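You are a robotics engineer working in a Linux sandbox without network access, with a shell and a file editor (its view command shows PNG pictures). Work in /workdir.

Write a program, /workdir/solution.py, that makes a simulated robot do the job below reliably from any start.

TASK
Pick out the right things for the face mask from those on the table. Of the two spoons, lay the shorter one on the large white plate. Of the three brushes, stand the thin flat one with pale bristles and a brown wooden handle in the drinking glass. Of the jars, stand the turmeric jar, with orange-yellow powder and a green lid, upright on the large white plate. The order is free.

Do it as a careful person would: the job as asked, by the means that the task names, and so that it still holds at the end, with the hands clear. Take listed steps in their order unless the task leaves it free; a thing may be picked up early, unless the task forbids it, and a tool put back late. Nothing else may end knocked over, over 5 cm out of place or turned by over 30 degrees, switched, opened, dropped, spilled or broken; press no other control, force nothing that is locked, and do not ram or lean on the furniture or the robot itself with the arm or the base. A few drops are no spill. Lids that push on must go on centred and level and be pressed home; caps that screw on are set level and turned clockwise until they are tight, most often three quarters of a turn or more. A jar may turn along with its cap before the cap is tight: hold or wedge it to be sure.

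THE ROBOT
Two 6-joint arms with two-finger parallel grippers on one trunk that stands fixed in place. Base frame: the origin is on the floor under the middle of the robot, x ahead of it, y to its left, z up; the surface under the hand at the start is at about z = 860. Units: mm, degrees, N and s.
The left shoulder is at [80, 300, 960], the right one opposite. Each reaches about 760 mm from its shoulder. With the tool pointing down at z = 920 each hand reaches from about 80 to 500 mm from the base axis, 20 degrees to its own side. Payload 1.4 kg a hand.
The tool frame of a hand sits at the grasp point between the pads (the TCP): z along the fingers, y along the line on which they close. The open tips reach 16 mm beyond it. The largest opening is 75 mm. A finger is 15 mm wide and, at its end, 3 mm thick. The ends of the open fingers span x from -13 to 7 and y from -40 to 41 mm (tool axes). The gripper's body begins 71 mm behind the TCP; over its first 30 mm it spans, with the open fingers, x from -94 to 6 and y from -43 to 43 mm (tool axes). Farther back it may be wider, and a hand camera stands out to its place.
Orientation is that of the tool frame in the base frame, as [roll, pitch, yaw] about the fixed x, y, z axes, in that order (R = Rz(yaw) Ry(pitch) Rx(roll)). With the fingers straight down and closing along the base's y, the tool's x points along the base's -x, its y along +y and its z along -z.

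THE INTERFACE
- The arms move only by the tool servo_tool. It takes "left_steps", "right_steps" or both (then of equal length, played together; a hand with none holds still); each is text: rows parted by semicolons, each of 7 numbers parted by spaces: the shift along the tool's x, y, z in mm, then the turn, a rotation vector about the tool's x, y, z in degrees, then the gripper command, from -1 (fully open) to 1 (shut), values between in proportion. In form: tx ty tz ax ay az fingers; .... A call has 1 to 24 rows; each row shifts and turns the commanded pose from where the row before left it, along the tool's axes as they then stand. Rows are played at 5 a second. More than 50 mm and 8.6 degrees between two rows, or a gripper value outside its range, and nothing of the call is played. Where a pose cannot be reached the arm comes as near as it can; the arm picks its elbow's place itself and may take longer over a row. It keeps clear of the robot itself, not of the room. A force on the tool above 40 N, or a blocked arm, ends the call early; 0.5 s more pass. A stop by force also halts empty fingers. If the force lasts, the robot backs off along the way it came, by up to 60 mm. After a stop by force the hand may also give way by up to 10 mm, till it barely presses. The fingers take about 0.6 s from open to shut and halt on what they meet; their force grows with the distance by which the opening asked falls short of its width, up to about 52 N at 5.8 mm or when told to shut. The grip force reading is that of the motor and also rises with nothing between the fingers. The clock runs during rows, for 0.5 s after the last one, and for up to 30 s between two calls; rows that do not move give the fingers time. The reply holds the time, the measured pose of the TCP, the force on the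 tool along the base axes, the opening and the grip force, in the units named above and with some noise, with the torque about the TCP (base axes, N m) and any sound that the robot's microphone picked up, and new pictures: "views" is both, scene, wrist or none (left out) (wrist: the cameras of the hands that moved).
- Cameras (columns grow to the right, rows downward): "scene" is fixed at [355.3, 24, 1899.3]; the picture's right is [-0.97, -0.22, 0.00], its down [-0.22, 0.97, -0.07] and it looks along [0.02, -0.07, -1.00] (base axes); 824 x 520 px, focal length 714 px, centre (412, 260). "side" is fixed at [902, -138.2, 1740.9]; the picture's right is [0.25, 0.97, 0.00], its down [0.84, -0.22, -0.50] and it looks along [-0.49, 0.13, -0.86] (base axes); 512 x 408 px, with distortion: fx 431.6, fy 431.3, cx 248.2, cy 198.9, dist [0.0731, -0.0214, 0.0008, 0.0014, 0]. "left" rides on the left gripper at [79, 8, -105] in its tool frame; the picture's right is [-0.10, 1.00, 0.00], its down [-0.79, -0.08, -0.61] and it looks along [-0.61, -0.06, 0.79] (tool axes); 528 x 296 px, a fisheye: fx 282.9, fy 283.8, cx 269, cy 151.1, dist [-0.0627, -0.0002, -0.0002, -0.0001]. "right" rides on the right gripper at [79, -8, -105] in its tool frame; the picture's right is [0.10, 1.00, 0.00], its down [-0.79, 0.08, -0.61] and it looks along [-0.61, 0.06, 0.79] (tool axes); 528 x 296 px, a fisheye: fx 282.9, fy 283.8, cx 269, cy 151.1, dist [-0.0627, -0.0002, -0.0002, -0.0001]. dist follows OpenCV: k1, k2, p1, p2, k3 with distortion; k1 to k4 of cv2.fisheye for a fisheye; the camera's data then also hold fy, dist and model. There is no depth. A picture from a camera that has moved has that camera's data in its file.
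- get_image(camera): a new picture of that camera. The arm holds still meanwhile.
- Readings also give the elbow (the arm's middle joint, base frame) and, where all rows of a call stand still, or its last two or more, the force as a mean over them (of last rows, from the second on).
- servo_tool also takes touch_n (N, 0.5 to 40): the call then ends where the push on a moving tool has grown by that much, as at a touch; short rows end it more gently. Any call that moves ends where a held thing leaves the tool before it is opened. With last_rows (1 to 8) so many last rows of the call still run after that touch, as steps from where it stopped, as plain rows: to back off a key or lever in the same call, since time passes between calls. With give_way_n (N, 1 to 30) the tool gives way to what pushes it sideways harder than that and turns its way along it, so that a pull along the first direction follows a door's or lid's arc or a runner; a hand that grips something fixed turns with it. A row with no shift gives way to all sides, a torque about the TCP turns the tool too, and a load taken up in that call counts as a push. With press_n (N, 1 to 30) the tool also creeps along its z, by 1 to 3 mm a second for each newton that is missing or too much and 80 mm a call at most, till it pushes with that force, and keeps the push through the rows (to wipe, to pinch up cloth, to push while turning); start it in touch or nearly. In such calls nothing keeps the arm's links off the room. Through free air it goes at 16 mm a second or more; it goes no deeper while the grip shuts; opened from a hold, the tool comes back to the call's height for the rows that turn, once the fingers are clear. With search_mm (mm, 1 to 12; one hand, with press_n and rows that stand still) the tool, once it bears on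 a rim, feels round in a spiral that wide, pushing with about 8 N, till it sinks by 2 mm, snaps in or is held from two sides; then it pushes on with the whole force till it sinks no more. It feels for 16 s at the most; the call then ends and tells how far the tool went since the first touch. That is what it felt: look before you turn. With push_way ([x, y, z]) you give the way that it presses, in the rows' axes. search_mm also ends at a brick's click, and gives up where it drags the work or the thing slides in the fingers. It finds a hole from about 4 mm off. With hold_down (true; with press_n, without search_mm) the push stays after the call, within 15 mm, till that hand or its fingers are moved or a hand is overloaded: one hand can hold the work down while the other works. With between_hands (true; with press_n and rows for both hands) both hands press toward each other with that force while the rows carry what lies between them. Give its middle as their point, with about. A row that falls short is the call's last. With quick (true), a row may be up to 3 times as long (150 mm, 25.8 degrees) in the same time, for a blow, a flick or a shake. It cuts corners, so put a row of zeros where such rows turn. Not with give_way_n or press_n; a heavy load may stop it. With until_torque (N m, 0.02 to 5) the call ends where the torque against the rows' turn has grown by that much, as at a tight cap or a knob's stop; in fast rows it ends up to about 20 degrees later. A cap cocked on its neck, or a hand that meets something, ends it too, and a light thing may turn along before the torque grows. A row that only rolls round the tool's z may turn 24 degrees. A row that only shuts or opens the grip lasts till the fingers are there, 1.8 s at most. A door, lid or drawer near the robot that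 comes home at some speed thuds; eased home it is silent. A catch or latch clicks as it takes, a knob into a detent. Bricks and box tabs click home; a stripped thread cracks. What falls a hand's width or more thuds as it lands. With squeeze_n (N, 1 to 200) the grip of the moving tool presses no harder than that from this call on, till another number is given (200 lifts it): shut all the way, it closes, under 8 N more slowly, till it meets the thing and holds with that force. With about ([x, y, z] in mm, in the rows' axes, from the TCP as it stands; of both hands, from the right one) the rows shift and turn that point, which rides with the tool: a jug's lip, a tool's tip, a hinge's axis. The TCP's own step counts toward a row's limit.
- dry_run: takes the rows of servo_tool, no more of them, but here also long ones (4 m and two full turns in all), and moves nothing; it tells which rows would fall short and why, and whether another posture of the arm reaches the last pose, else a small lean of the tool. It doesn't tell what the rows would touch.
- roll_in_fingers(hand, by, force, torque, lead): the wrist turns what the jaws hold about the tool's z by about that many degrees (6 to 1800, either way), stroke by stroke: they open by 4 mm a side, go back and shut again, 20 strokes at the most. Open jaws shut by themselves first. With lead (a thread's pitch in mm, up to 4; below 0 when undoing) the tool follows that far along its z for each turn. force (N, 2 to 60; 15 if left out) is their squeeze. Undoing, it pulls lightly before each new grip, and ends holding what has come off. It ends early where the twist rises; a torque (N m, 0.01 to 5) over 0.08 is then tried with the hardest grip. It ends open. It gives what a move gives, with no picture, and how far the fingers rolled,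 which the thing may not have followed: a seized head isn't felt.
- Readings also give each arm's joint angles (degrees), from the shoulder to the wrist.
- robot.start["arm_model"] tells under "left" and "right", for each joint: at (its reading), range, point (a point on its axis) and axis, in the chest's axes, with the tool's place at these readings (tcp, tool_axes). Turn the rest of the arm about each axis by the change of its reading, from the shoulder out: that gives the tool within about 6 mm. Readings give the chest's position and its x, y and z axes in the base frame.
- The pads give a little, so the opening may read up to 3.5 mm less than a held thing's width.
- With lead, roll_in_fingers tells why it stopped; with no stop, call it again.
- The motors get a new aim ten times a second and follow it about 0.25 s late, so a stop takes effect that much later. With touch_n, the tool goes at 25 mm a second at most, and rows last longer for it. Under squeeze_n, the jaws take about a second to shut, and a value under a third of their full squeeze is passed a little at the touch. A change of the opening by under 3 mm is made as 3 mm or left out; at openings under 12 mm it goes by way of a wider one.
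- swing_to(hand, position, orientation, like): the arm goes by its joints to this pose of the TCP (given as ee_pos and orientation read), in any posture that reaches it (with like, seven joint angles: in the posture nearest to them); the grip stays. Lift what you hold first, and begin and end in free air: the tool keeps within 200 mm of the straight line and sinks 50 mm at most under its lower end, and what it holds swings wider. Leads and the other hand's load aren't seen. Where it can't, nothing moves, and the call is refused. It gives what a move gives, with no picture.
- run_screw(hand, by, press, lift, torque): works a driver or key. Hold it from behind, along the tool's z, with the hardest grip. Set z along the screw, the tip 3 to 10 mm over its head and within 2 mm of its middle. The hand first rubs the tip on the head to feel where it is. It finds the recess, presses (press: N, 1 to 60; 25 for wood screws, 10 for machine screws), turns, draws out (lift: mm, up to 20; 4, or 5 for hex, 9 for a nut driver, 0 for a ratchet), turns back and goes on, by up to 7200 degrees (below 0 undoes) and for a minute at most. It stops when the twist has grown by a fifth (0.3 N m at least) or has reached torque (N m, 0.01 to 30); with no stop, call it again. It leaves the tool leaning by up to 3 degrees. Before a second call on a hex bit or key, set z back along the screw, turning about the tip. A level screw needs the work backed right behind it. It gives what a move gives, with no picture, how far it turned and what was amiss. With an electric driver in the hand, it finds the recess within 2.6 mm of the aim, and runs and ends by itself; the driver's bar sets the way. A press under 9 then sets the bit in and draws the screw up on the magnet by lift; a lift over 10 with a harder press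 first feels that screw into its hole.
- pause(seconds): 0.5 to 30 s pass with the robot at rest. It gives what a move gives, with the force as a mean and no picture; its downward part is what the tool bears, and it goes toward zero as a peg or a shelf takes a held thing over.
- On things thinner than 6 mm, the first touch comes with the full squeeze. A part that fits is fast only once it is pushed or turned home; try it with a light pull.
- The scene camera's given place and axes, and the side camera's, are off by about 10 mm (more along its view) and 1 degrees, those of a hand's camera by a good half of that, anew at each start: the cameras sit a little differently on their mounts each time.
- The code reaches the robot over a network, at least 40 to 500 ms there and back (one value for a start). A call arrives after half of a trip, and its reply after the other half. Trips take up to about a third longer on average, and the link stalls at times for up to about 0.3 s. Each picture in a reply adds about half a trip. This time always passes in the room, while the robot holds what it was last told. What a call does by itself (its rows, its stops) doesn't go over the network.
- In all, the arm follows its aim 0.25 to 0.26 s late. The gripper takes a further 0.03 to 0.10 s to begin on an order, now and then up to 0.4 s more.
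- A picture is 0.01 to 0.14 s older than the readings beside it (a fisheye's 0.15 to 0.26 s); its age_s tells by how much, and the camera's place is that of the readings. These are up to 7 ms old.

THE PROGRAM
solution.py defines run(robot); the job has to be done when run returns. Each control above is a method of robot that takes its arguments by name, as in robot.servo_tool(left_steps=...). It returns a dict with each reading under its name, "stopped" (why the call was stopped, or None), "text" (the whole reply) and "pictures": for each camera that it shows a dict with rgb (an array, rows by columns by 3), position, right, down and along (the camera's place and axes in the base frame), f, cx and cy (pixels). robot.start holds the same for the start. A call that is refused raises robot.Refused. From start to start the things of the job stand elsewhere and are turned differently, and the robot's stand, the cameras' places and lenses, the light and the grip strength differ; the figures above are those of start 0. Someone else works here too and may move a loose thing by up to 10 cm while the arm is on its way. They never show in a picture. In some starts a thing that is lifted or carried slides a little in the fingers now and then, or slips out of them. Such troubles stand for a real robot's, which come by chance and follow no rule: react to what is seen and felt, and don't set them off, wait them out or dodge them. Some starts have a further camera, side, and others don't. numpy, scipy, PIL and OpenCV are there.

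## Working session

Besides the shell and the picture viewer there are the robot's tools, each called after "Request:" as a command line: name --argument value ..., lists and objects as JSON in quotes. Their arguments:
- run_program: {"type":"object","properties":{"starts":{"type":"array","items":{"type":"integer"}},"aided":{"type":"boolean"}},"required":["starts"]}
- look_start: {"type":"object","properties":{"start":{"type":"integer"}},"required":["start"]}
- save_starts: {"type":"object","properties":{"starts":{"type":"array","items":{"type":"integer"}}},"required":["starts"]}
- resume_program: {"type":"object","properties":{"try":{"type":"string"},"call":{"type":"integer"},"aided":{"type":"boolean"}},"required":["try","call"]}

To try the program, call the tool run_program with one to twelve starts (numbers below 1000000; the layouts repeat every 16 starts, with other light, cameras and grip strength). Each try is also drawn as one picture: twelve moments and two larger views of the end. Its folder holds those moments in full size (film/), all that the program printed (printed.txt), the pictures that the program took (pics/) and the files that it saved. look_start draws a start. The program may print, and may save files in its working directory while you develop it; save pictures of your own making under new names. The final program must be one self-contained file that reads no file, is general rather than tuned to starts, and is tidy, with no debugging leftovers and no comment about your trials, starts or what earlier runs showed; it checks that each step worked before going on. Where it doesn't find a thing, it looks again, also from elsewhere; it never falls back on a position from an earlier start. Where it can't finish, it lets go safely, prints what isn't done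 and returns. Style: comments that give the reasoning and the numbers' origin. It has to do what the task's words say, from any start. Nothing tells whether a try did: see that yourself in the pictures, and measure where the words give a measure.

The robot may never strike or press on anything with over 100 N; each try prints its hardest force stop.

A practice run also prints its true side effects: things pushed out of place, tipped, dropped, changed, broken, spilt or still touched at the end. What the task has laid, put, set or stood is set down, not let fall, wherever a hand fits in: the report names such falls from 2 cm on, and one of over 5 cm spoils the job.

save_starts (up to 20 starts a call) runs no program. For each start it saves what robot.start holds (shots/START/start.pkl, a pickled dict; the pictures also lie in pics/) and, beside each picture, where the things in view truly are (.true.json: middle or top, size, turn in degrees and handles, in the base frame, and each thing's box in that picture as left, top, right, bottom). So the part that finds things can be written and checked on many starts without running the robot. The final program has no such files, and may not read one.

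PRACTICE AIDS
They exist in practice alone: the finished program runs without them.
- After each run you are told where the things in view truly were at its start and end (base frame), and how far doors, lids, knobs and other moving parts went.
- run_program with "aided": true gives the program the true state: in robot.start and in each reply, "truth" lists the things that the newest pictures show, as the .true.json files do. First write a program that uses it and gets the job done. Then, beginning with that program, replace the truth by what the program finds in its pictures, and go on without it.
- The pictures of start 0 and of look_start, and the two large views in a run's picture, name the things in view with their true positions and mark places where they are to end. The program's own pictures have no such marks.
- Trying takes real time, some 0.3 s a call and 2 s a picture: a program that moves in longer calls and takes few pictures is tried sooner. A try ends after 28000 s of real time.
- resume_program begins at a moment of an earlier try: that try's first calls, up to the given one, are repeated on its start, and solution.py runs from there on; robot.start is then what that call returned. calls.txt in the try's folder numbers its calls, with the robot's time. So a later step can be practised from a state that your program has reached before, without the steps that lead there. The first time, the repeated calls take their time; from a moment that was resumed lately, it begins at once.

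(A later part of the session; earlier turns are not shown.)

```bash
cd /workdir && ls dev dev/src runs && wc -l dev/src/*
```

```text
dev:
__pycache__
armlib.py
build.py
cam.py
data.py
hook_log.py
hook_truth.py
kin.py
out
sheet.py
sol.py
src
tplan.py
truthworld.py

dev/src:
00_head.py
10_arm.py
30_plan.py
40_hand.py
50_job.py

runs:
002_start0
003_start0
003_start3
003_start9
004_start0
004_start3
004_start9
005_start0
006_start0
006_start1
007_start2
007_start3
007_start4
007_start5
007_start6
007_start7
007_start8
007_start9
   83 dev/src/00_head.py
  121 dev/src/10_arm.py
  273 dev/src/30_plan.py
  118 dev/src/40_hand.py
  100 dev/src/50_job.py
  695 total
```

```bash
cd /workdir && cat dev/src/00_head.py dev/src/10_arm.py
```

```text
"""Lay the teaspoon and stand the turmeric jar on the plate; stand the mask brush in the glass.

The fixed camera maps the table. A planner picks, for each thing, the hand and the grasp with
which both ends of the carry are in reach. The hand's own camera then guides the grasp, since
the arm's readings are off by some degrees, and things are set down by touch.
Units are mm, degrees and N. A pose is a 4 x 4 matrix in the base frame.
"""
import copy

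import cv2
import numpy as np
from scipy.spatial.transform import Rotation

# ------------------------------------------------------------------------------ the things
TABLE = 860.0
# Sizes as measured on the things. A thing's origin is on the table under its middle; the x
# axis of the spoon and the brush runs from the handle to the head.
PLATE_RADIUS, PLATE_RIM, PLATE_FLAT, PLATE_FLOOR = 111.5, 22.0, 97.0, 6.0
GLASS_RADIUS, GLASS_RIM, GLASS_FLOOR = 38.8, 92.0, 12.0
JAR_RADIUS, JAR_TOP, LID_RADIUS, LID_HEIGHT = 31.0, 96.0, 26.5, 15.0
BRUSH_TIP = np.array([-80.5, 0.0, 4.0])
UP = np.array([0.0, 0.0, 1.0])


class Setback(Exception):
    """A step did not work. The job is taken up again from a new look at the table."""


# -------------------------------------------------------------------------------- geometry
def turn(axis, degrees):
    """Poses that turn about the x (0), y (1) or z (2) axis, one for each angle given."""
    a = np.radians(degrees)
    i, j = (axis + 1) % 3, (axis + 2) % 3
    T = np.zeros(np.shape(a) + (4, 4)) + np.eye(4)
    T[..., i, i] = T[..., j, j] = np.cos(a)
    T[..., j, i], T[..., i, j] = np.sin(a), -np.sin(a)
    return T


def shift(x, y=None, z=None):
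    """Poses that only shift, from vectors or from their three parts."""
    v = np.asarray(x, float) if y is None else np.stack(np.broadcast_arrays(x, y, z), -1)
    T = np.zeros(v.shape[:-1] + (4, 4)) + np.eye(4)
    T[..., :3, 3] = v
    return T


def twist(degrees):
    """The pose that turns by a rotation vector."""
    T = np.eye(4)
    T[:3, :3] = Rotation.from_rotvec(degrees, degrees=True).as_matrix()
    return T


def rotation_of(T):
    return Rotation.from_matrix(T[..., :3, :3]).as_rotvec(degrees=True)


def yaw_of(T):
    return np.degrees(np.arctan2(T[..., 1, 0], T[..., 0, 0]))


def carry(T, points):
    """Points given in the frames T, in the frame that T is given in."""
    return np.asarray(points, float) @ np.swapaxes(T[..., :3, :3], -1, -2) + (
        T[..., None, :3, 3] if np.ndim(points) > 1 else T[..., :3, 3])


def norm(v):
    return np.linalg.norm(v, axis=-1)


def unit(v):
    return v / (norm(v)[..., None] + 1e-9)


def grid(*axes):
    """Every combination of the values given, as one flat array for each axis."""
    return [a.ravel() for a in np.meshgrid(*axes, indexing="ij")]


inv = np.linalg.inv

# --------------------------------------------------------------------------- arm kinematics
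# Link lengths and joint ranges are those of robot.start["arm_model"]. Joints here: swing,
# shoulder, elbow, wrist pitch, wrist yaw (0 when straight) and roll, alike for both arms.
BASE = {"left": np.array([60.0, 300.0, 960.0]), "right": np.array([60.0, -300.0, 960.0])}
SHOULDER_AHEAD, UPPER_ARM, FOREARM, ELBOW_CRANK, WRIST_LINK = 20.0, 264.0, 252.3, 13.75, 74.0
WRIST_TO_TCP = np.array([44.0, 0.0, 166.3])
JOINT_LOW = np.array([-148.0, -88.0, 2.0, -88.0, -88.0, -118.0])
JOINT_HIGH = np.array([148.0, 118.0, 175.0, 88.0, 88.0, 118.0])
DOWN = np.diag([-1.0, 1.0, -1.0, 1.0])      # fingers down, the camera on the -x side
FINGERTIP = np.array([1.0, 0.0, 16.0])
FULL_OPENING = 75.0


def forward(side, q):
    """Tool poses for joint angles."""
    swing, shoulder, elbow, pitch, yaw, roll = np.moveaxis(q, -1, 0)
    return (shift(BASE[side]) @ turn(2, swing) @ shift(SHOULDER_AHEAD, 0, 0)
            @ turn(1, shoulder) @ shift(0, 0, UPPER_ARM)
            @ turn(1, elbow - ELBOW_CRANK) @ shift(0, 0, FOREARM)
            @ turn(1, pitch + ELBOW_CRANK) @ shift(0, 0, WRIST_LINK)
            @ turn(0, -yaw) @ turn(2, roll) @ shift(WRIST_TO_TCP))


def inverse(side, T):
    """Elbow-up joint angles for tool poses, and the slack: about how many mm each pose may
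    move before it is out of reach. A degree to a joint's end counts as 3 mm, and the last
    5 mm of the stretch, where the elbow turns ever faster, are not used."""
    wrist = carry(T, -WRIST_TO_TCP) - BASE[side]
    swing = np.arctan2(wrist[..., 1], wrist[..., 0])
    cos, sin = np.cos(swing)[..., None], np.sin(swing)[..., None]
    # How far each tool axis points outward in the arm's plane, and across that plane.
    outward = cos * T[..., 0, :3] + sin * T[..., 1, :3]
    across = cos * T[..., 1, :3] - sin * T[..., 0, :3]
    yaw = np.arcsin(np.clip(across[..., 2], -1, 1))
    pitch = np.arctan2(outward[..., 2], T[..., 2, 2]) % (2 * np.pi)
    roll = np.arctan2(across[..., 0], across[..., 1])
    out = norm(wrist[..., :2]) - SHOULDER_AHEAD - WRIST_LINK * np.sin(pitch)
    up = wrist[..., 2] - WRIST_LINK * np.cos(pitch)
    span = np.hypot(out, up)
    bend = np.arccos(np.clip((span ** 2 - UPPER_ARM ** 2 - FOREARM ** 2)
                             / (2 * UPPER_ARM * FOREARM), -1, 1))
    shoulder = np.arctan2(out, up) - np.arctan2(FOREARM * np.sin(bend),
                                                UPPER_ARM + FOREARM * np.cos(bend))
    elbow = bend + np.radians(ELBOW_CRANK)
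    q = np.degrees(np.stack([swing, shoulder, elbow, pitch - shoulder - elbow, yaw, roll], -1))
    to_ends = np.minimum(q - JOINT_LOW, JOINT_HIGH - q).min(-1)
    return q, np.minimum(UPPER_ARM + FOREARM - 5 - span, 3 * to_ends)


def slack_of(side, T):
    return inverse(side, T)[1]


# -------------------------------------------------------------------------------- clearance
def hand_balls(opening):
    """Balls (x, y, z, radius in tool axes) that cover the hand, taken from pictures of it.
    The first four cover the ends of the fingers."""
    finger = [(0, 2, 10, 6), (-4, 4, -5, 10), (-8, 6, -22, 15), (-14, 9, -42, 20),
              (-10, 12, -62, 19), (-45, 12, -64, 18), (-78, 12, -74, 17)]
    balls = [(x, s * (opening / 2 + y), z, r) for x, y, z, r in finger for s in (1, -1)]
    balls += [(x, y, -88, 20) for x in (-10, -44, -78) for y in (-27, 27)]       # the body
    balls += [(-44, 0, -125, 34), (-44, 0, -165, 36), (-44, 0, -205, 55)]        # the wrist
    balls += [(15, 0, -125, 12), (45, 0, -122, 12), (88, 0, -117, 23)]           # the camera
    return np.array(balls, float)


def _ring(radius, z, size):
    return [(radius * np.cos(a), radius * np.sin(a), z, size) for a in np.arange(8) * np.pi / 4]


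BALLS = {
    "jar": np.array(_ring(22, 10, 10) + [(0, 0, 32, 32), (0, 0, 64, 32)]),
    "spoon": np.array([(x, 0, 6, 6) for x in range(-64, 25, 15)] + [(63, 0, 7, 7)]
                      + [(x, y, 7, 7) for x in (37, 52) for y in (-8, 8)], float),
    "brush": np.array([(x, 0, 5, 5) for x in range(-76, 40, 14)]
                      + [(x, y, 5, 5) for x in (48, 62, 76) for y in (-6, 6)], float),
}


def posts_of(name, T):
    """A thing as upright obstacles: x, y, ring radius (0 when solid), half thickness, top."""
    x, y, z = T[:3, 3]
    if name == "plate":
        return np.array([[x, y, (PLATE_RADIUS + PLATE_FLAT) / 2,
                          (PLATE_RADIUS - PLATE_FLAT) / 2, z + PLATE_RIM]])
    if name == "glass":
        return np.array([[x, y, GLASS_RADIUS, 2.0, z + GLASS_RIM]])
    if name == "jar" and T[2, 2] > 0.7:
        return np.array([[x, y, 0.0, JAR_RADIUS, z + JAR_TOP]])
    centres, radii = carry(T, BALLS[name][:, :3]), BALLS[name][:, 3]
    return np.column_stack([centres[:, :2], 0 * radii, radii, centres[:, 2] + radii])


def gap_to_posts(T, balls, posts):
    """The least distance between the balls, placed at each of the poses T, and the posts."""
    centres = carry(T, balls[:, :3]).astype(np.float32)
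    least = np.full(centres.shape[:-1], 200, np.float32)
    low, high = centres.reshape(-1, 3).min(0) - 100, centres.reshape(-1, 3).max(0) + 100
    for x, y, ring, half, top in posts.astype(np.float32):
        size = ring + half
        if low[0] - size < x < high[0] + size and low[1] - size < y < high[1] + size:
            beside = np.abs(np.hypot(centres[..., 0] - x, centres[..., 1] - y) - ring) - half
            above = centres[..., 2] - top
            least = np.minimum(least, np.where((beside > 0) & (above > 0),
                                               np.hypot(beside, above), np.maximum(beside, above)))
    return (least - balls[:, 3]).min(-1)


def gap_to_table(T, balls):
    return (carry(T, balls[:, :3])[..., 2] - balls[:, 3]).min(-1) - TABLE


def hand_gap(T, opening, posts):
    """Room round the hand. The fingers are meant to come down to the table; the rest is not,
    and it also stays off the robot's own shelf, which ends at x = 170, below the shoulders."""
    balls = hand_balls(opening)
    centres = carry(T, balls[:, :3])
    shelf = (np.maximum(centres[..., 0] - 170, centres[..., 2] - 960) - balls[:, 3]).min(-1)
    return np.minimum(np.minimum(gap_to_posts(T, balls, posts), shelf),
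                      gap_to_table(T, balls[8:]))
```

```bash
cd /workdir && cat dev/src/30_plan.py
```

```text
# --------------------------------------------------------------------------------- planning
# Where the fingers take each flat thing, along its x: the spoon on the handle by its centre of
# mass, the brush at the head end of the wood, which is above the rim once it is in the glass.
GRIP_AT = {"spoon": 3.0, "brush": 17.0}
OPEN_TO = {"spoon": 42.0, "brush": 42.0, "jar": FULL_OPENING}
HELD_AT = {"spoon": 6.0, "brush": 9.0, "jar": 2 * JAR_RADIUS}
# A thing is lifted, and brought in, so high that it clears the plate's rim (16 mm over its
# floor) if the arm sags by a centimetre, and a little nearer the robot, which eases the reach.
HOVER = shift(-12, 0, 34)


def risk(*margins):
    """What thin margins (mm) cost: 1 at none, a third of it for each 9 mm more, and much
    more where one is used up. A plan is sound below 1."""
    return sum(np.exp(-np.clip(m, -40, 200) / 8) for m in margins)


def grasps_of(name, anywhere=False):
    """Tool poses in the thing's frame, with a small cost for the less sure ones. The tool
    leans in the plane between the fingers, which is what lets it reach the plate and the
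    glass. A flat thing far out may also be taken with a slight cant, or, if it is only to be
    brought nearer, anywhere along its handle."""
    if name == "jar":
        # At 48 mm the pads lie on the straight wall, above the centre of mass; holding
        # higher gives the camera room to lean further.
        height, yaw, lean = grid([48.0, 56.0], np.arange(0, 360, 10.0), np.arange(10, 64, 4.0))
        return (shift(0, 0, height) @ turn(2, yaw) @ turn(1, -lean) @ DOWN,
                0.004 * (height - 48) + 0.02 * ((lean - 38) / 20) ** 2)
    at, yaw, lean, cant = grid(GRIP_AT[name] - np.array([0, 25, 50] if anywhere else [0]),
                               [0.0, 180.0], np.arange(-15, 46, 5.0),
                               [-16.0, -8.0, 0.0, 8.0, 16.0] if anywhere else [0.0])
    # Leaning, the pads meet the handle 5 mm above the table, a little behind their tips.
    return (shift(at, 0, 0) @ turn(2, yaw) @ shift(5 * np.tan(np.radians(lean)), 0, 0)
            @ turn(0, cant) @ turn(1, -lean) @ DOWN @ shift(-FINGERTIP),
            0.06 * (lean / 35) ** 2 + 0.3 * (cant / 16) ** 2 + 0.002 * (GRIP_AT[name] - at))


def near_pose(name, T):
    """Where the hand takes its close look before it goes in to the grasp T."""
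    return T @ shift(0, 0, -55) if name == "jar" else shift(-12, 0, 40) @ T


def pick_risk(side, name, T, posts):
    """The risk of the grasps T: reach and room on the way in, at the thing and lifted."""
    near, lifted = near_pose(name, T), HOVER @ T
    slack = np.minimum.reduce([slack_of(side, P) for P in (T, near, lifted)])
    total = risk(slack)
    ok = slack > -10
    if ok.any():
        total[ok] += risk(np.minimum.reduce(
            [hand_gap(P[ok], OPEN_TO[name], posts) for P in (T, (T + near) / 2, near)]))
    return total


def gap_to_spoon(points, spoon):
    """How far points on the plate are from spoons at the given poses."""
    local = carry(inv(spoon), points)
    handle = np.hypot(local[..., 0] - np.clip(local[..., 0], -65, 30), local[..., 1]) - 5
    return np.minimum(handle, np.hypot(local[..., 0] - np.clip(local[..., 0], 38, 55),
                                       local[..., 1]) - 15)


class Places:
    """Poses to set a thing down in, the poses from which it is lowered to them, their cost."""

    def __init__(self, rest, above, cost):
        keep = cost < 1
        self.rest, self.above, self.cost = rest[keep], above[keep], cost[keep]


def spots_on_plate(world, step):
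    x, y = grid(*[np.arange(-64, 65, step)] * 2)
    inside = np.hypot(x, y) < 65
    return world.things["plate"][:3, 3] + np.column_stack([x, y, 0 * x + PLATE_FLOOR])[inside]


def jar_places(world):
    spots = spots_on_plate(world, 8.0)
    cost = risk(PLATE_FLAT - JAR_RADIUS + 4 - norm((spots - world.things["plate"][:3, 3])[:, :2]))
    if world.on_plate("spoon"):
        cost += risk(gap_to_spoon(spots, world.things["spoon"]) - JAR_RADIUS)
    i, yaw = grid(np.arange(len(spots)), np.arange(0, 360, 10.0))
    rest = shift(spots[i]) @ turn(2, yaw)
    return Places(rest, HOVER @ rest, cost[i])


def jar_spot_risks(world):
    """Spots on the plate, and for each the least risk of standing the jar there, by reach."""
    places = jar_places(world)
    grasps, costs = grasps_of("jar")
    same_yaw = np.abs(grasps[:, 1, 1] - 1) < 1e-6
    least = np.min([risk(slack_of(side, places.above @ G)) + cost
                    + risk(gap_to_table(G + shift(0, 0, TABLE) - np.eye(4), hand_balls(62)[8:]))
                    for side in BASE for G, cost in
                    zip(grasps[same_yaw][8::3], costs[same_yaw][8::3])], 0) + places.cost
    spots, which = np.unique(places.rest[:, :3, 3], axis=0, return_inverse=True)
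    risks = np.full(len(spots), np.inf)
    np.minimum.at(risks, which.ravel(), least)
    return spots, risks


def spoon_places(world):
    spots = spots_on_plate(world, 10.0)
    i, yaw = grid(np.arange(len(spots)), np.arange(0, 360, 12.0))
    flat = shift(spots[i]) @ turn(2, yaw)
    outline = carry(flat, [[-70, 0, 0], [66, 0, 0], [50, 12, 0], [50, -12, 0]])
    # An end that comes to lie on the rim's slope is still on the plate, hence the 10 mm.
    cost = risk(PLATE_FLAT + 10 - norm(outline[..., :2] - world.things["plate"][:2, 3]).max(-1))
    if world.on_plate("jar"):
        cost += risk(gap_to_spoon(world.things["jar"][None, :3, 3], flat)[:, 0] - JAR_RADIUS)
    else:       # leave the jar a spot that can be reached
        spots, risks = jar_spot_risks(world)
        cost += np.minimum((risk(gap_to_spoon(spots, flat) - JAR_RADIUS) + risks).min(-1), 0.8)
    # Rolled a little about its handle, the spoon settles by a few mm when let go.
    i, roll = grid(np.flatnonzero(cost < 0.8), np.arange(-45, 46, 15.0))
    rest = flat[i] @ shift(0, 0, 7 + np.abs(roll) / 10) @ turn(0, roll) @ shift(0, 0, -7)
    return Places(rest, HOVER @ rest, cost[i] + 0.12 * (roll / 45) ** 2)


def brush_places(world):
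    """Handle down. The tip goes in through the middle of the rim, and ends as far to one side
    as the shaft then is to the other, so that both keep off the wall."""
    heading, lean, spin = grid(np.arange(0, 360, 15.0), np.arange(6, 31, 4.0),
                               np.arange(0, 360, 12.0))
    run = (GLASS_RIM - GLASS_FLOOR) * np.tan(np.radians(lean))
    glass = shift(world.things["glass"][:3, 3]) @ turn(2, heading)
    stood = turn(1, lean - 90) @ turn(0, spin) @ shift(-BRUSH_TIP)
    # It is to topple away from the fingers or sideways, not into the hand: cost by spin.
    return Places(glass @ shift(-run / 2, 0, GLASS_FLOOR) @ stood,
                  glass @ shift(0, 0, GLASS_RIM + 22) @ stood,
                  0.5 * risk(31 - run / 2) + 0.03 * (1 - np.cos(np.radians(spin)))
                  + 0.02 * ((lean - 20) / 10) ** 2)


GOAL_PLACES = {"spoon": spoon_places, "jar": jar_places, "brush": brush_places}


def best_place(side, name, grasp, places, posts):
    """The least risky of the places for a thing held with this grasp: (risk, index)."""
    if not len(places.cost):
        return np.inf, None
    total = places.cost + risk(slack_of(side, places.above @ grasp))
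    best = (np.inf, None)
    # Room only adds to the risk, so it is looked at from the most promising place on.
    for batch in np.array_split(np.argsort(total), 1 + len(total) // 150):
        if total[batch[0]] >= min(best[0], 1):
            break
        rest, above = places.rest[batch] @ grasp, places.above[batch] @ grasp
        opening = min(HELD_AT[name] + 22, FULL_OPENING)
        whole = total[batch] + risk(slack_of(side, rest), np.minimum(
            hand_gap(rest, opening, posts), hand_gap(above, opening, posts)) + 4)
        if whole.min() < best[0]:
            best = (whole.min(), batch[whole.argmin()])
    return best


class Plan:
    """Which hand takes a thing how (grasp: the tool in the thing's frame), and where to."""

    def __init__(self, cost, name, side, grasp, places_of):
        self.cost, self.name, self.side, self.grasp = cost, name, side, grasp
        self.places_of = places_of


def direct_plan(world, name):
    """The best single carry that takes the thing to its goal, or None."""
    T, posts, places = world.things[name], world.posts(but=name), GOAL_PLACES[name](world)
    grasps, costs = grasps_of(name)
    best = None
    for side in BASE:
        picks, placed = costs + pick_risk(side, name, T @ grasps, posts), {}
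        for i in np.argsort(picks):
            if picks[i] >= (best.cost if best else 1):
                break
            # The jar is round: grasps that differ only in heading have the same places.
            key = tuple(grasps[i, 2].round(3)) if name == "jar" else i
            if key not in placed:
                placed[key] = best_place(side, name, grasps[i], places, posts)[0]
            if picks[i] + placed[key] < (best.cost if best else 1):
                best = Plan(picks[i] + placed[key], name, side, grasps[i], GOAL_PLACES[name])
    return best


def staging_places(world, name):
    """Free places on the table from which one more carry takes the thing to its goal."""
    posts, goals = world.posts(but=name), GOAL_PLACES[name](world)
    x, y, yaw = grid(np.arange(330, 620, 25.0), np.arange(-480, 481, 30.0),
                     np.arange(0, 360, 360.0 if name == "jar" else 15.0))
    rest = shift(x, y, TABLE) @ turn(2, yaw)
    free = world.room(carry(rest, BALLS[name][:, :3])).min(-1)
    rest, free = rest[free > 25], free[free > 25]
    if not len(rest):
        return Places(rest, rest, free)
    # The brush may roll a little, and a short carry is a safe one.
    cost = (risk(free - 15, gap_to_posts(rest, BALLS[name], posts) - 10)
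            + norm((rest - world.things[name])[:, :2, 3]) / 4000)
    rest, cost = rest[cost < 0.5], cost[cost < 0.5]
    onward = np.full(len(rest), np.inf)
    for side in BASE:
        placed = {}
        for i, (grasp, grasp_cost) in enumerate(zip(*grasps_of(name))):
            key = tuple(grasp[2].round(3)) if name == "jar" else i
            if key not in placed:
                placed[key] = grasp_cost + best_place(side, name, grasp, goals, posts)[0]
            if placed[key] < 1 and len(rest):
                onward = np.minimum(onward, placed[key] + pick_risk(side, name, rest @ grasp, posts))
    return Places(rest, HOVER @ rest, cost + onward)


def staged_plan(world, name):
    """The best carry to a place on the table that suits the hand better, or None. The wrist
    rolls only 118 degrees each way, so a brush that points the wrong way is turned first."""
    T, posts, places = world.things[name], world.posts(but=name), staging_places(world, name)
    grasps, costs = grasps_of(name, anywhere=True)
    best = None
    for side in BASE:
        picks = costs + pick_risk(side, name, T @ grasps, posts)
        for i in np.argsort(picks)[:12]:
            if picks[i] < (best.cost if best else 1):
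                cost = picks[i] + best_place(side, name, grasps[i], places, posts)[0]
                if cost < (best.cost if best else 1):
                    best = Plan(cost, name, side, grasps[i], lambda w: staging_places(w, name))
    return best


def choose_plan(world, name):
    """A second grasp has risks of its own, so it has to be better by a fair amount."""
    plan = direct_plan(world, name)
    if plan is None or plan.cost > 0.45:
        staged = staged_plan(world, name)
        if staged and (plan is None or staged.cost + 0.3 < plan.cost):
            return staged
    return plan


def find_route(side, start, end, opening, world, posts, load=None, wanted=35.0):
    """Joint angles, from pose to pose, of a way that keeps the hand and its load (name, grasp)
    clear: straight in the joints, or through one or two points beside or above that line. A
    load is kept low and over the table, so that a slip does no harm."""
    ends = inverse(side, np.array([start, end]))[0]
    line = forward(side, ends[0] + np.array([0.2, 0.5, 0.8])[:, None] * (ends[1] - ends[0]))
    out, up, both = grid(np.arange(-150, 91, 30.0), [0.0, 20, 45, 75, 110, 150], [0, 1])
    radial = unit((line[:, :3, 3] - BASE[side]) * [1, 1, 0])
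    vias, slack = inverse(side, shift(out[:, None, None] * radial + up[:, None, None] * UP) @ line)
    # One point in the middle, or two near the ends.
    vias = np.where(both[:, None, None], vias[:, [0, 2]], vias[:, [1, 1]])
    ok = np.where(both, slack[:, [0, 2]].min(-1), slack[:, 1]) > 0
    straight = ends[0] + np.array([1 / 3, 2 / 3])[:, None] * (ends[1] - ends[0])
    knots = np.array([[ends[0], *via, ends[1]] for via in [straight, *vias[ok]]])
    share = np.linspace(0, 1, 13)[1:, None]
    ways = np.concatenate([knots[:, :1]] + [
        knots[:, k, None] + share * (knots[:, k + 1, None] - knots[:, k, None])
        for k in range(3)], 1)
    T = forward(side, ways)
    gap = np.minimum(hand_gap(T, opening, posts), gap_to_table(T, hand_balls(opening)) + 10)
    steps = norm(np.diff(T[..., :3, 3], axis=1))
    cost = steps.sum(-1) / 2500
    if load:
        thing, balls = T @ inv(load[1]), BALLS[load[0]]
        height = gap_to_table(thing, balls)
        gap = np.minimum.reduce([gap, gap_to_posts(thing, balls, posts) + 8, height + 10])
        cost += (height[:, 1:] * steps).sum(-1) / (steps.sum(-1) + 1) / 400
        cost += 0.3 * risk(world.table_under(thing[..., :3, 3])).max(-1)
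    # The ends are given; only what is tighter than they are tells against a way.
    travelled = np.concatenate([0 * steps[:, :1], np.cumsum(steps, -1)], -1)
    fair = np.minimum.reduce([gap[:, :1] + 0.15 * travelled, np.full_like(gap, wanted),
                              gap[:, -1:] + 0.15 * (travelled[:, -1:] - travelled)])
    cost += np.expm1(np.maximum(fair - gap, 0).max(-1) / 12) / 4
    best = cost.argmin()
    if gap[best].min() < min(0, gap[best, 0], gap[best, -1]) - 2:
        raise Setback("no clear way for the arm")
    return knots[best]
```

```bash
cd /workdir && cat dev/src/40_hand.py dev/src/50_job.py dev/hook_truth.py dev/hook_log.py dev/build.py
```

```text
# ------------------------------------------------------------------------------- the hands
class Dropped(Setback):
    """What the hand held has left the fingers."""


class Hand:
    """One arm. `aim` is the commanded pose, `pose` the one that the motors read."""

    def __init__(self, robot, side):
        self.robot, self.side = robot, side
        self.read(robot.start)
        self.aim = self.pose.copy()
        self.asked = self.opening
        self.load = None        # (name, grasp) of what it holds
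        self.mount = np.eye(4)  # how its camera sits otherwise than given

    def read(self, reply):
        self.pose = shift(reply[self.side + "_ee_pos"])
        self.pose[:3, :3] = Rotation.from_euler(
            "xyz", reply[self.side + "_orientation"], degrees=True).as_matrix()
        self.opening = reply[self.side + "_opening"]

    def play(self, poses):
        """Command the poses one after the other, a row each."""
        for first in range(0, len(poses), 24):
            rows, grip = [], 1 - 2 * self.asked / FULL_OPENING
            for T in poses[first:first + 24]:
                step = inv(self.aim) @ T
                rows.append(" ".join(f"{v:.3f}" for v in (
                    *step[:3, 3], *rotation_of(step), np.clip(grip, -1, 1))))
                self.aim = T
            reply = self.robot.servo_tool(**{self.side + "_steps": "; ".join(rows)})
            self.read(reply)
            if reply["stopped"]:
                self.aim = self.pose.copy()
                raise Setback(reply["stopped"])
        if self.load and self.asked == 0 and not self.holds(self.load[0]):
            raise Dropped(f"the {self.load[0]} has slipped out")

    def holds(self, name):
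        """The pads give, so the opening may read 3.5 mm less than the thing's width."""
        low, high = {"spoon": (1.0, 13.0), "brush": (2.0, 14.0), "jar": (55.0, 67.0)}[name]
        return low < self.opening < high

    def within_reach(self, T):
        for _ in range(20):
            if slack_of(self.side, T) > -3:
                break
            T = shift(2 * unit((BASE[self.side] - T[:3, 3]) * [1, 1, 0])) @ T
        return T

    def along(self, poses, step):
        """Play a finely divided way at up to `step` mm and 7 degrees a row, easing in and out
        so that the soft joints do not swing."""
        moves = inv(poses[:-1]) @ poses[1:]
        length = np.concatenate([[0], np.cumsum(np.maximum(
            norm(moves[:, :3, 3]) / step, norm(rotation_of(moves)) / 7))])
        speed = np.arange(1, 4 + int(length[-1]))
        speed = np.minimum(np.minimum(speed, speed[::-1]), 2.5)
        chosen = np.searchsorted(length, np.cumsum(speed) / speed.sum() * length[-1] - 1e-6)
        self.play(poses[chosen])

    def line(self, T, step=20.0):
        """Command a straight move."""
        T, share = self.within_reach(T), np.linspace(0, 1, 200)[:, None]
        poses = shift(self.aim[:3, 3] + share * (T - self.aim)[:3, 3])
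        poses[:, :3, :3] = self.aim[:3, :3] @ Rotation.from_rotvec(
            share * rotation_of(inv(self.aim) @ T), degrees=True).as_matrix()
        self.along(poses, step)

    def move(self, T, tolerance=2.5, step=20.0):
        """Bring the reading to T. The soft joints come to rest some mm off their aim, so the
        aim is led by what is still missing."""
        T = self.within_reach(T)
        for attempt in range(4):
            missing = (T - self.pose)[:3, 3]
            if norm(missing) < tolerance and (attempt or norm(rotation_of(inv(T) @ self.pose)) < 3):
                break
            # After a long move friction lags the other way, so the old lead counts by half.
            lead = (self.aim - self.pose)[:3, 3] * (0.5 if norm(missing) > 15 else 1)
            self.line(shift(np.clip(lead, -18, 18)) @ T, step)

    def travel(self, T, world, wanted=35.0):
        """Go to T by a way that is clear of the things on the table."""
        posts = world.posts(but=self.load[0] if self.load else None)
        lead = shift(0, 0, np.clip((self.aim - self.pose)[2, 3], 0, 12))
        knots = find_route(self.side, self.within_reach(self.pose), self.within_reach(T),
                           max(self.opening, self.asked), world, posts, self.load, wanted)
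        share = np.linspace(0, 1, 200)[:, None]
        poses = lead @ forward(self.side, np.concatenate(
            [a + share * (b - a) for a, b in zip(knots, knots[1:])]))
        # The way starts at the reading: fade the aim's lead over into it.
        fade = np.clip(1 - np.arange(len(poses)) / 100, 0, 1)[:, None]
        poses[:, :3, 3] += fade * (self.aim - poses[0])[:3, 3]
        poses[:, :3, :3] = poses[:, :3, :3] @ Rotation.from_rotvec(
            fade * rotation_of(inv(poses[0]) @ self.aim), degrees=True).as_matrix()
        self.along(poses, 24.0 if self.load else 36.0)

    def grip(self, opening, rows=4):
        self.asked = opening
        self.play([self.aim] * rows)

    def touch_down(self, T, beyond, press=6.0):
        """Go down to T, and on by at most `beyond`, until the reading stalls. The force
        reading is mostly friction, but the arm yields about 2 mm a newton, so a stall of
        `press` mm is both plain to see and gentle. Tells whether it met something."""
        self.move(shift(0, 0, 9) @ T, tolerance=4, step=10)
        heights = [self.pose[2, 3]]
        count = int(round(press / 3))
        while heights[-1] > T[2, 3] - beyond and len(heights) < (beyond + 9) / 3 + 9:
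            drift = np.clip((T - self.pose)[:3, 3] * [0.5, 0.5, 0], -1.5, 1.5)
            self.play([self.within_reach(shift(drift - 3 * UP) @ self.aim)] * 2)
            heights.append(self.pose[2, 3])
            # The first steps only take up friction.
            if len(heights) > count + 2 and heights[-1 - count] - heights[-1] < 0.25 * press:
                return True
        return False

# ---------------------------------------------------------------------------------- the job
def parking_pose(side):
    """Up and out to its own side, where the arm hides nothing of the table's middle."""
    return forward(side, np.array([48.0 * np.sign(BASE[side][1]), -8, 100, 62, 0, 0]))


def far_pose(side, name, grasp, posts):
    """Where the hand has its first look: above everything, the whole thing in view."""
    back, nearer, lean, up = grid([45.0, 70.0], [0.0, 30, 60], [0.0, 12, 24], [105.0, 125.0])
    camera_side = unit(grasp[:3, 0] * [1, 1, 0])
    inward = unit((BASE[side] - grasp[:3, 3]) * [1, 1, 0])
    if name == "jar":
        back, up = back + 35, up - 35
    poses = np.array([shift(grasp[:3, 3] + b * camera_side + n * inward + u * UP)
                      @ twist(a * np.cross(UP, inward)) @ shift(-grasp[:3, 3]) @ grasp
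                      for b, n, a, u in zip(back, nearer, lean, up)])
    cost = (risk(slack_of(side, poses), hand_gap(poses, FULL_OPENING, posts) - 20)
            + nearer / 600 + lean / 150 + up / 2000 + back / 2000)
    return poses[cost.argmin()]


class Job:
    def __init__(self, robot):
        self.robot = robot
        self.hands = {side: Hand(robot, side) for side in BASE}
        self.world = None

    def park(self, hand):
        hand.travel(parking_pose(hand.side), self.world)

    def pick(self, plan):
        hand, name = self.hands[plan.side], plan.name
        hand.asked = FULL_OPENING
        T = self.world.things[name]
        hand.travel(far_pose(hand.side, name, T @ plan.grasp, self.world.posts()), self.world)
        T = self.locate(hand, name, T, "far")
        hand.asked = OPEN_TO[name]
        hand.travel(near_pose(name, T @ plan.grasp), self.world, wanted=20)
        hand.move(near_pose(name, T @ plan.grasp))
        T = self.locate(hand, name, T, "near")
        if name == "jar":
            hand.move(T @ plan.grasp, step=10)
        else:
            print("touch", hand.touch_down(T @ plan.grasp, 20), (hand.pose - T @ plan.grasp)[:3, 3].round(1))
        T = self.locate(hand, name, T, "at")
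        hand.grip(0, 6)
        print("grip", name, hand.opening)
        if not hand.holds(name):
            raise Setback(f"the fingers have missed the {name}")
        hand.load = (name, plan.grasp)
        self.locate(hand, name, T, "held")
        hand.move(HOVER @ hand.pose, tolerance=5, step=10)
        self.locate(hand, name, T, "lifted")

    def place(self, plan):
        hand, name = self.hands[plan.side], plan.name
        places = plan.places_of(self.world)
        cost, i = best_place(hand.side, name, plan.grasp, places, self.world.posts(but=name))
        rest, above = places.rest[i] @ plan.grasp, places.above[i] @ plan.grasp
        hand.travel(above, self.world)
        print("arrived", (hand.pose - above)[:3, 3].round(1), "slack", slack_of(hand.side, above), slack_of(hand.side, rest))
        hand.move(above)
        self.locate(hand, name, places.above[i], "above")
        print("touch", hand.touch_down(rest, 14), (hand.pose - rest)[:3, 3].round(1))
        self.locate(hand, name, places.rest[i], "down")
        hand.line(shift(0, 0, 4) @ hand.aim)
        hand.load = None
        hand.grip(min(HELD_AT[name] + 22, FULL_OPENING), 5)
        self.locate(hand, name, places.rest[i], "open")
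        hand.line(shift(0, 0, 15) @ hand.aim @ shift(0, 0, -70), step=12)
        self.locate(hand, name, places.rest[i], "left")

    def do(self):
        self.survey()
        for hand in self.hands.values():
            hand.line(shift(0, 0, 110) @ hand.aim)
            self.park(hand)
        for name in ("spoon", "jar", "brush"):
            for attempt in range(4):
                self.survey()
                plan = choose_plan(self.world, name)
                hand = self.hands[plan.side]
                try:
                    self.pick(plan)
                    self.place(plan)
                    done = plan.places_of is GOAL_PLACES[name]
                except Setback as trouble:
                    print("SETBACK", trouble)
                    self.locate(hand, name, np.eye(4), "setback")
                    done, hand.load = False, None
                    hand.grip(40)
                    hand.line(shift(0, 0, 60) @ hand.aim @ shift(0, 0, -40))
                self.park(hand)
                if done:
                    break
        self.survey()


def run(robot):
    Job(robot).do()
# ---- development hook: truth in place of vision
import sys; sys.path.insert(0,'/workdir/dev')
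from truthworld import TW, NAMES
def _survey(self):
    REC.log.append(('tag',{'tag':'survey'},{}))
    self.robot.get_image(camera='scene')
    if 'side' in self.robot.start['pictures']: self.robot.get_image(camera='side')
    self.world=TW(list(REC.truth.values()))
def _locate(self,hand,name,T,tag):
    REC.log.append(('tag',{'tag':tag,'name':name,'side':hand.side,'pose':hand.pose.copy(),'opening':hand.opening,'T':T},{}))
    self.robot.get_image(camera=hand.side)
    if tag in('far','above','lifted','setback'): self.robot.get_image(camera='scene')
    t=[t for k,t in REC.truth.items() if NAMES.get(k)==name][0]
    print(f'  {len(REC.log)} {tag} {name} true',t['centre'],t['yaw'],t['tilt'],t['foot_top_z'],'expected',carry(T,[0,0,46 if name=='jar' else 5]),round(float(yaw_of(T))),'open',hand.opening)
    self.world=TW(list(REC.truth.values()))
    return self.world.things[name]
Job.survey=_survey; Job.locate=_locate
# ---- development hook: log every call
import pickle as _pickle, traceback as _tb
class _Rec:
    def __init__(s,robot): s._r=robot; s.start=robot.start; s.Refused=robot.Refused; s.log=[]; s.truth={}; s._t(robot.start)
    def _t(s,r):
        for t in r.get('truth',[]):
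            if 'centre' in t: s.truth[t['name'] if t['name'] not in('lid','makeup brush') else (t['name'],t['centre'][0]>680)]=t
    def __getattr__(s,n):
        def f(**k):
            r=getattr(s._r,n)(**k); s._t(r); s.log.append((n,k,{a:b for a,b in r.items() if a!='text' or r['stopped']}))
            if 'heard' in r['text'] or 'sound' in r['text']: print('   [call',len(s.log),[l for l in r['text'].split('\n') if 'heard' in l or 'sound' in l],']')
            return r
        return f
_run0=run
def run(robot):
    rec=_Rec(robot); global REC; REC=rec; np.set_printoptions(suppress=True,precision=1)
    try: _run0(rec)
    finally: _pickle.dump((robot.start,rec.log),open('log.pkl','wb'))
_dbg=open('dbg.txt','w')
import builtins as _b
def print(*a,**k): _b.print(*a,**k,file=_dbg,flush=True)
import sys,glob,os
d=os.path.dirname(os.path.abspath(__file__))
s='\n'.join(open(f).read() for f in sorted(glob.glob(d+'/src/*.py'))).rstrip()+'\n'
open(d+'/sol.py','w').write(s)
if 'lib' not in sys.argv:
    for h in sys.argv[1:]: s+='\n\n'+open(f'{d}/hook_{h}.py').read()
    open(d+'/../solution.py','w').write(s)
```

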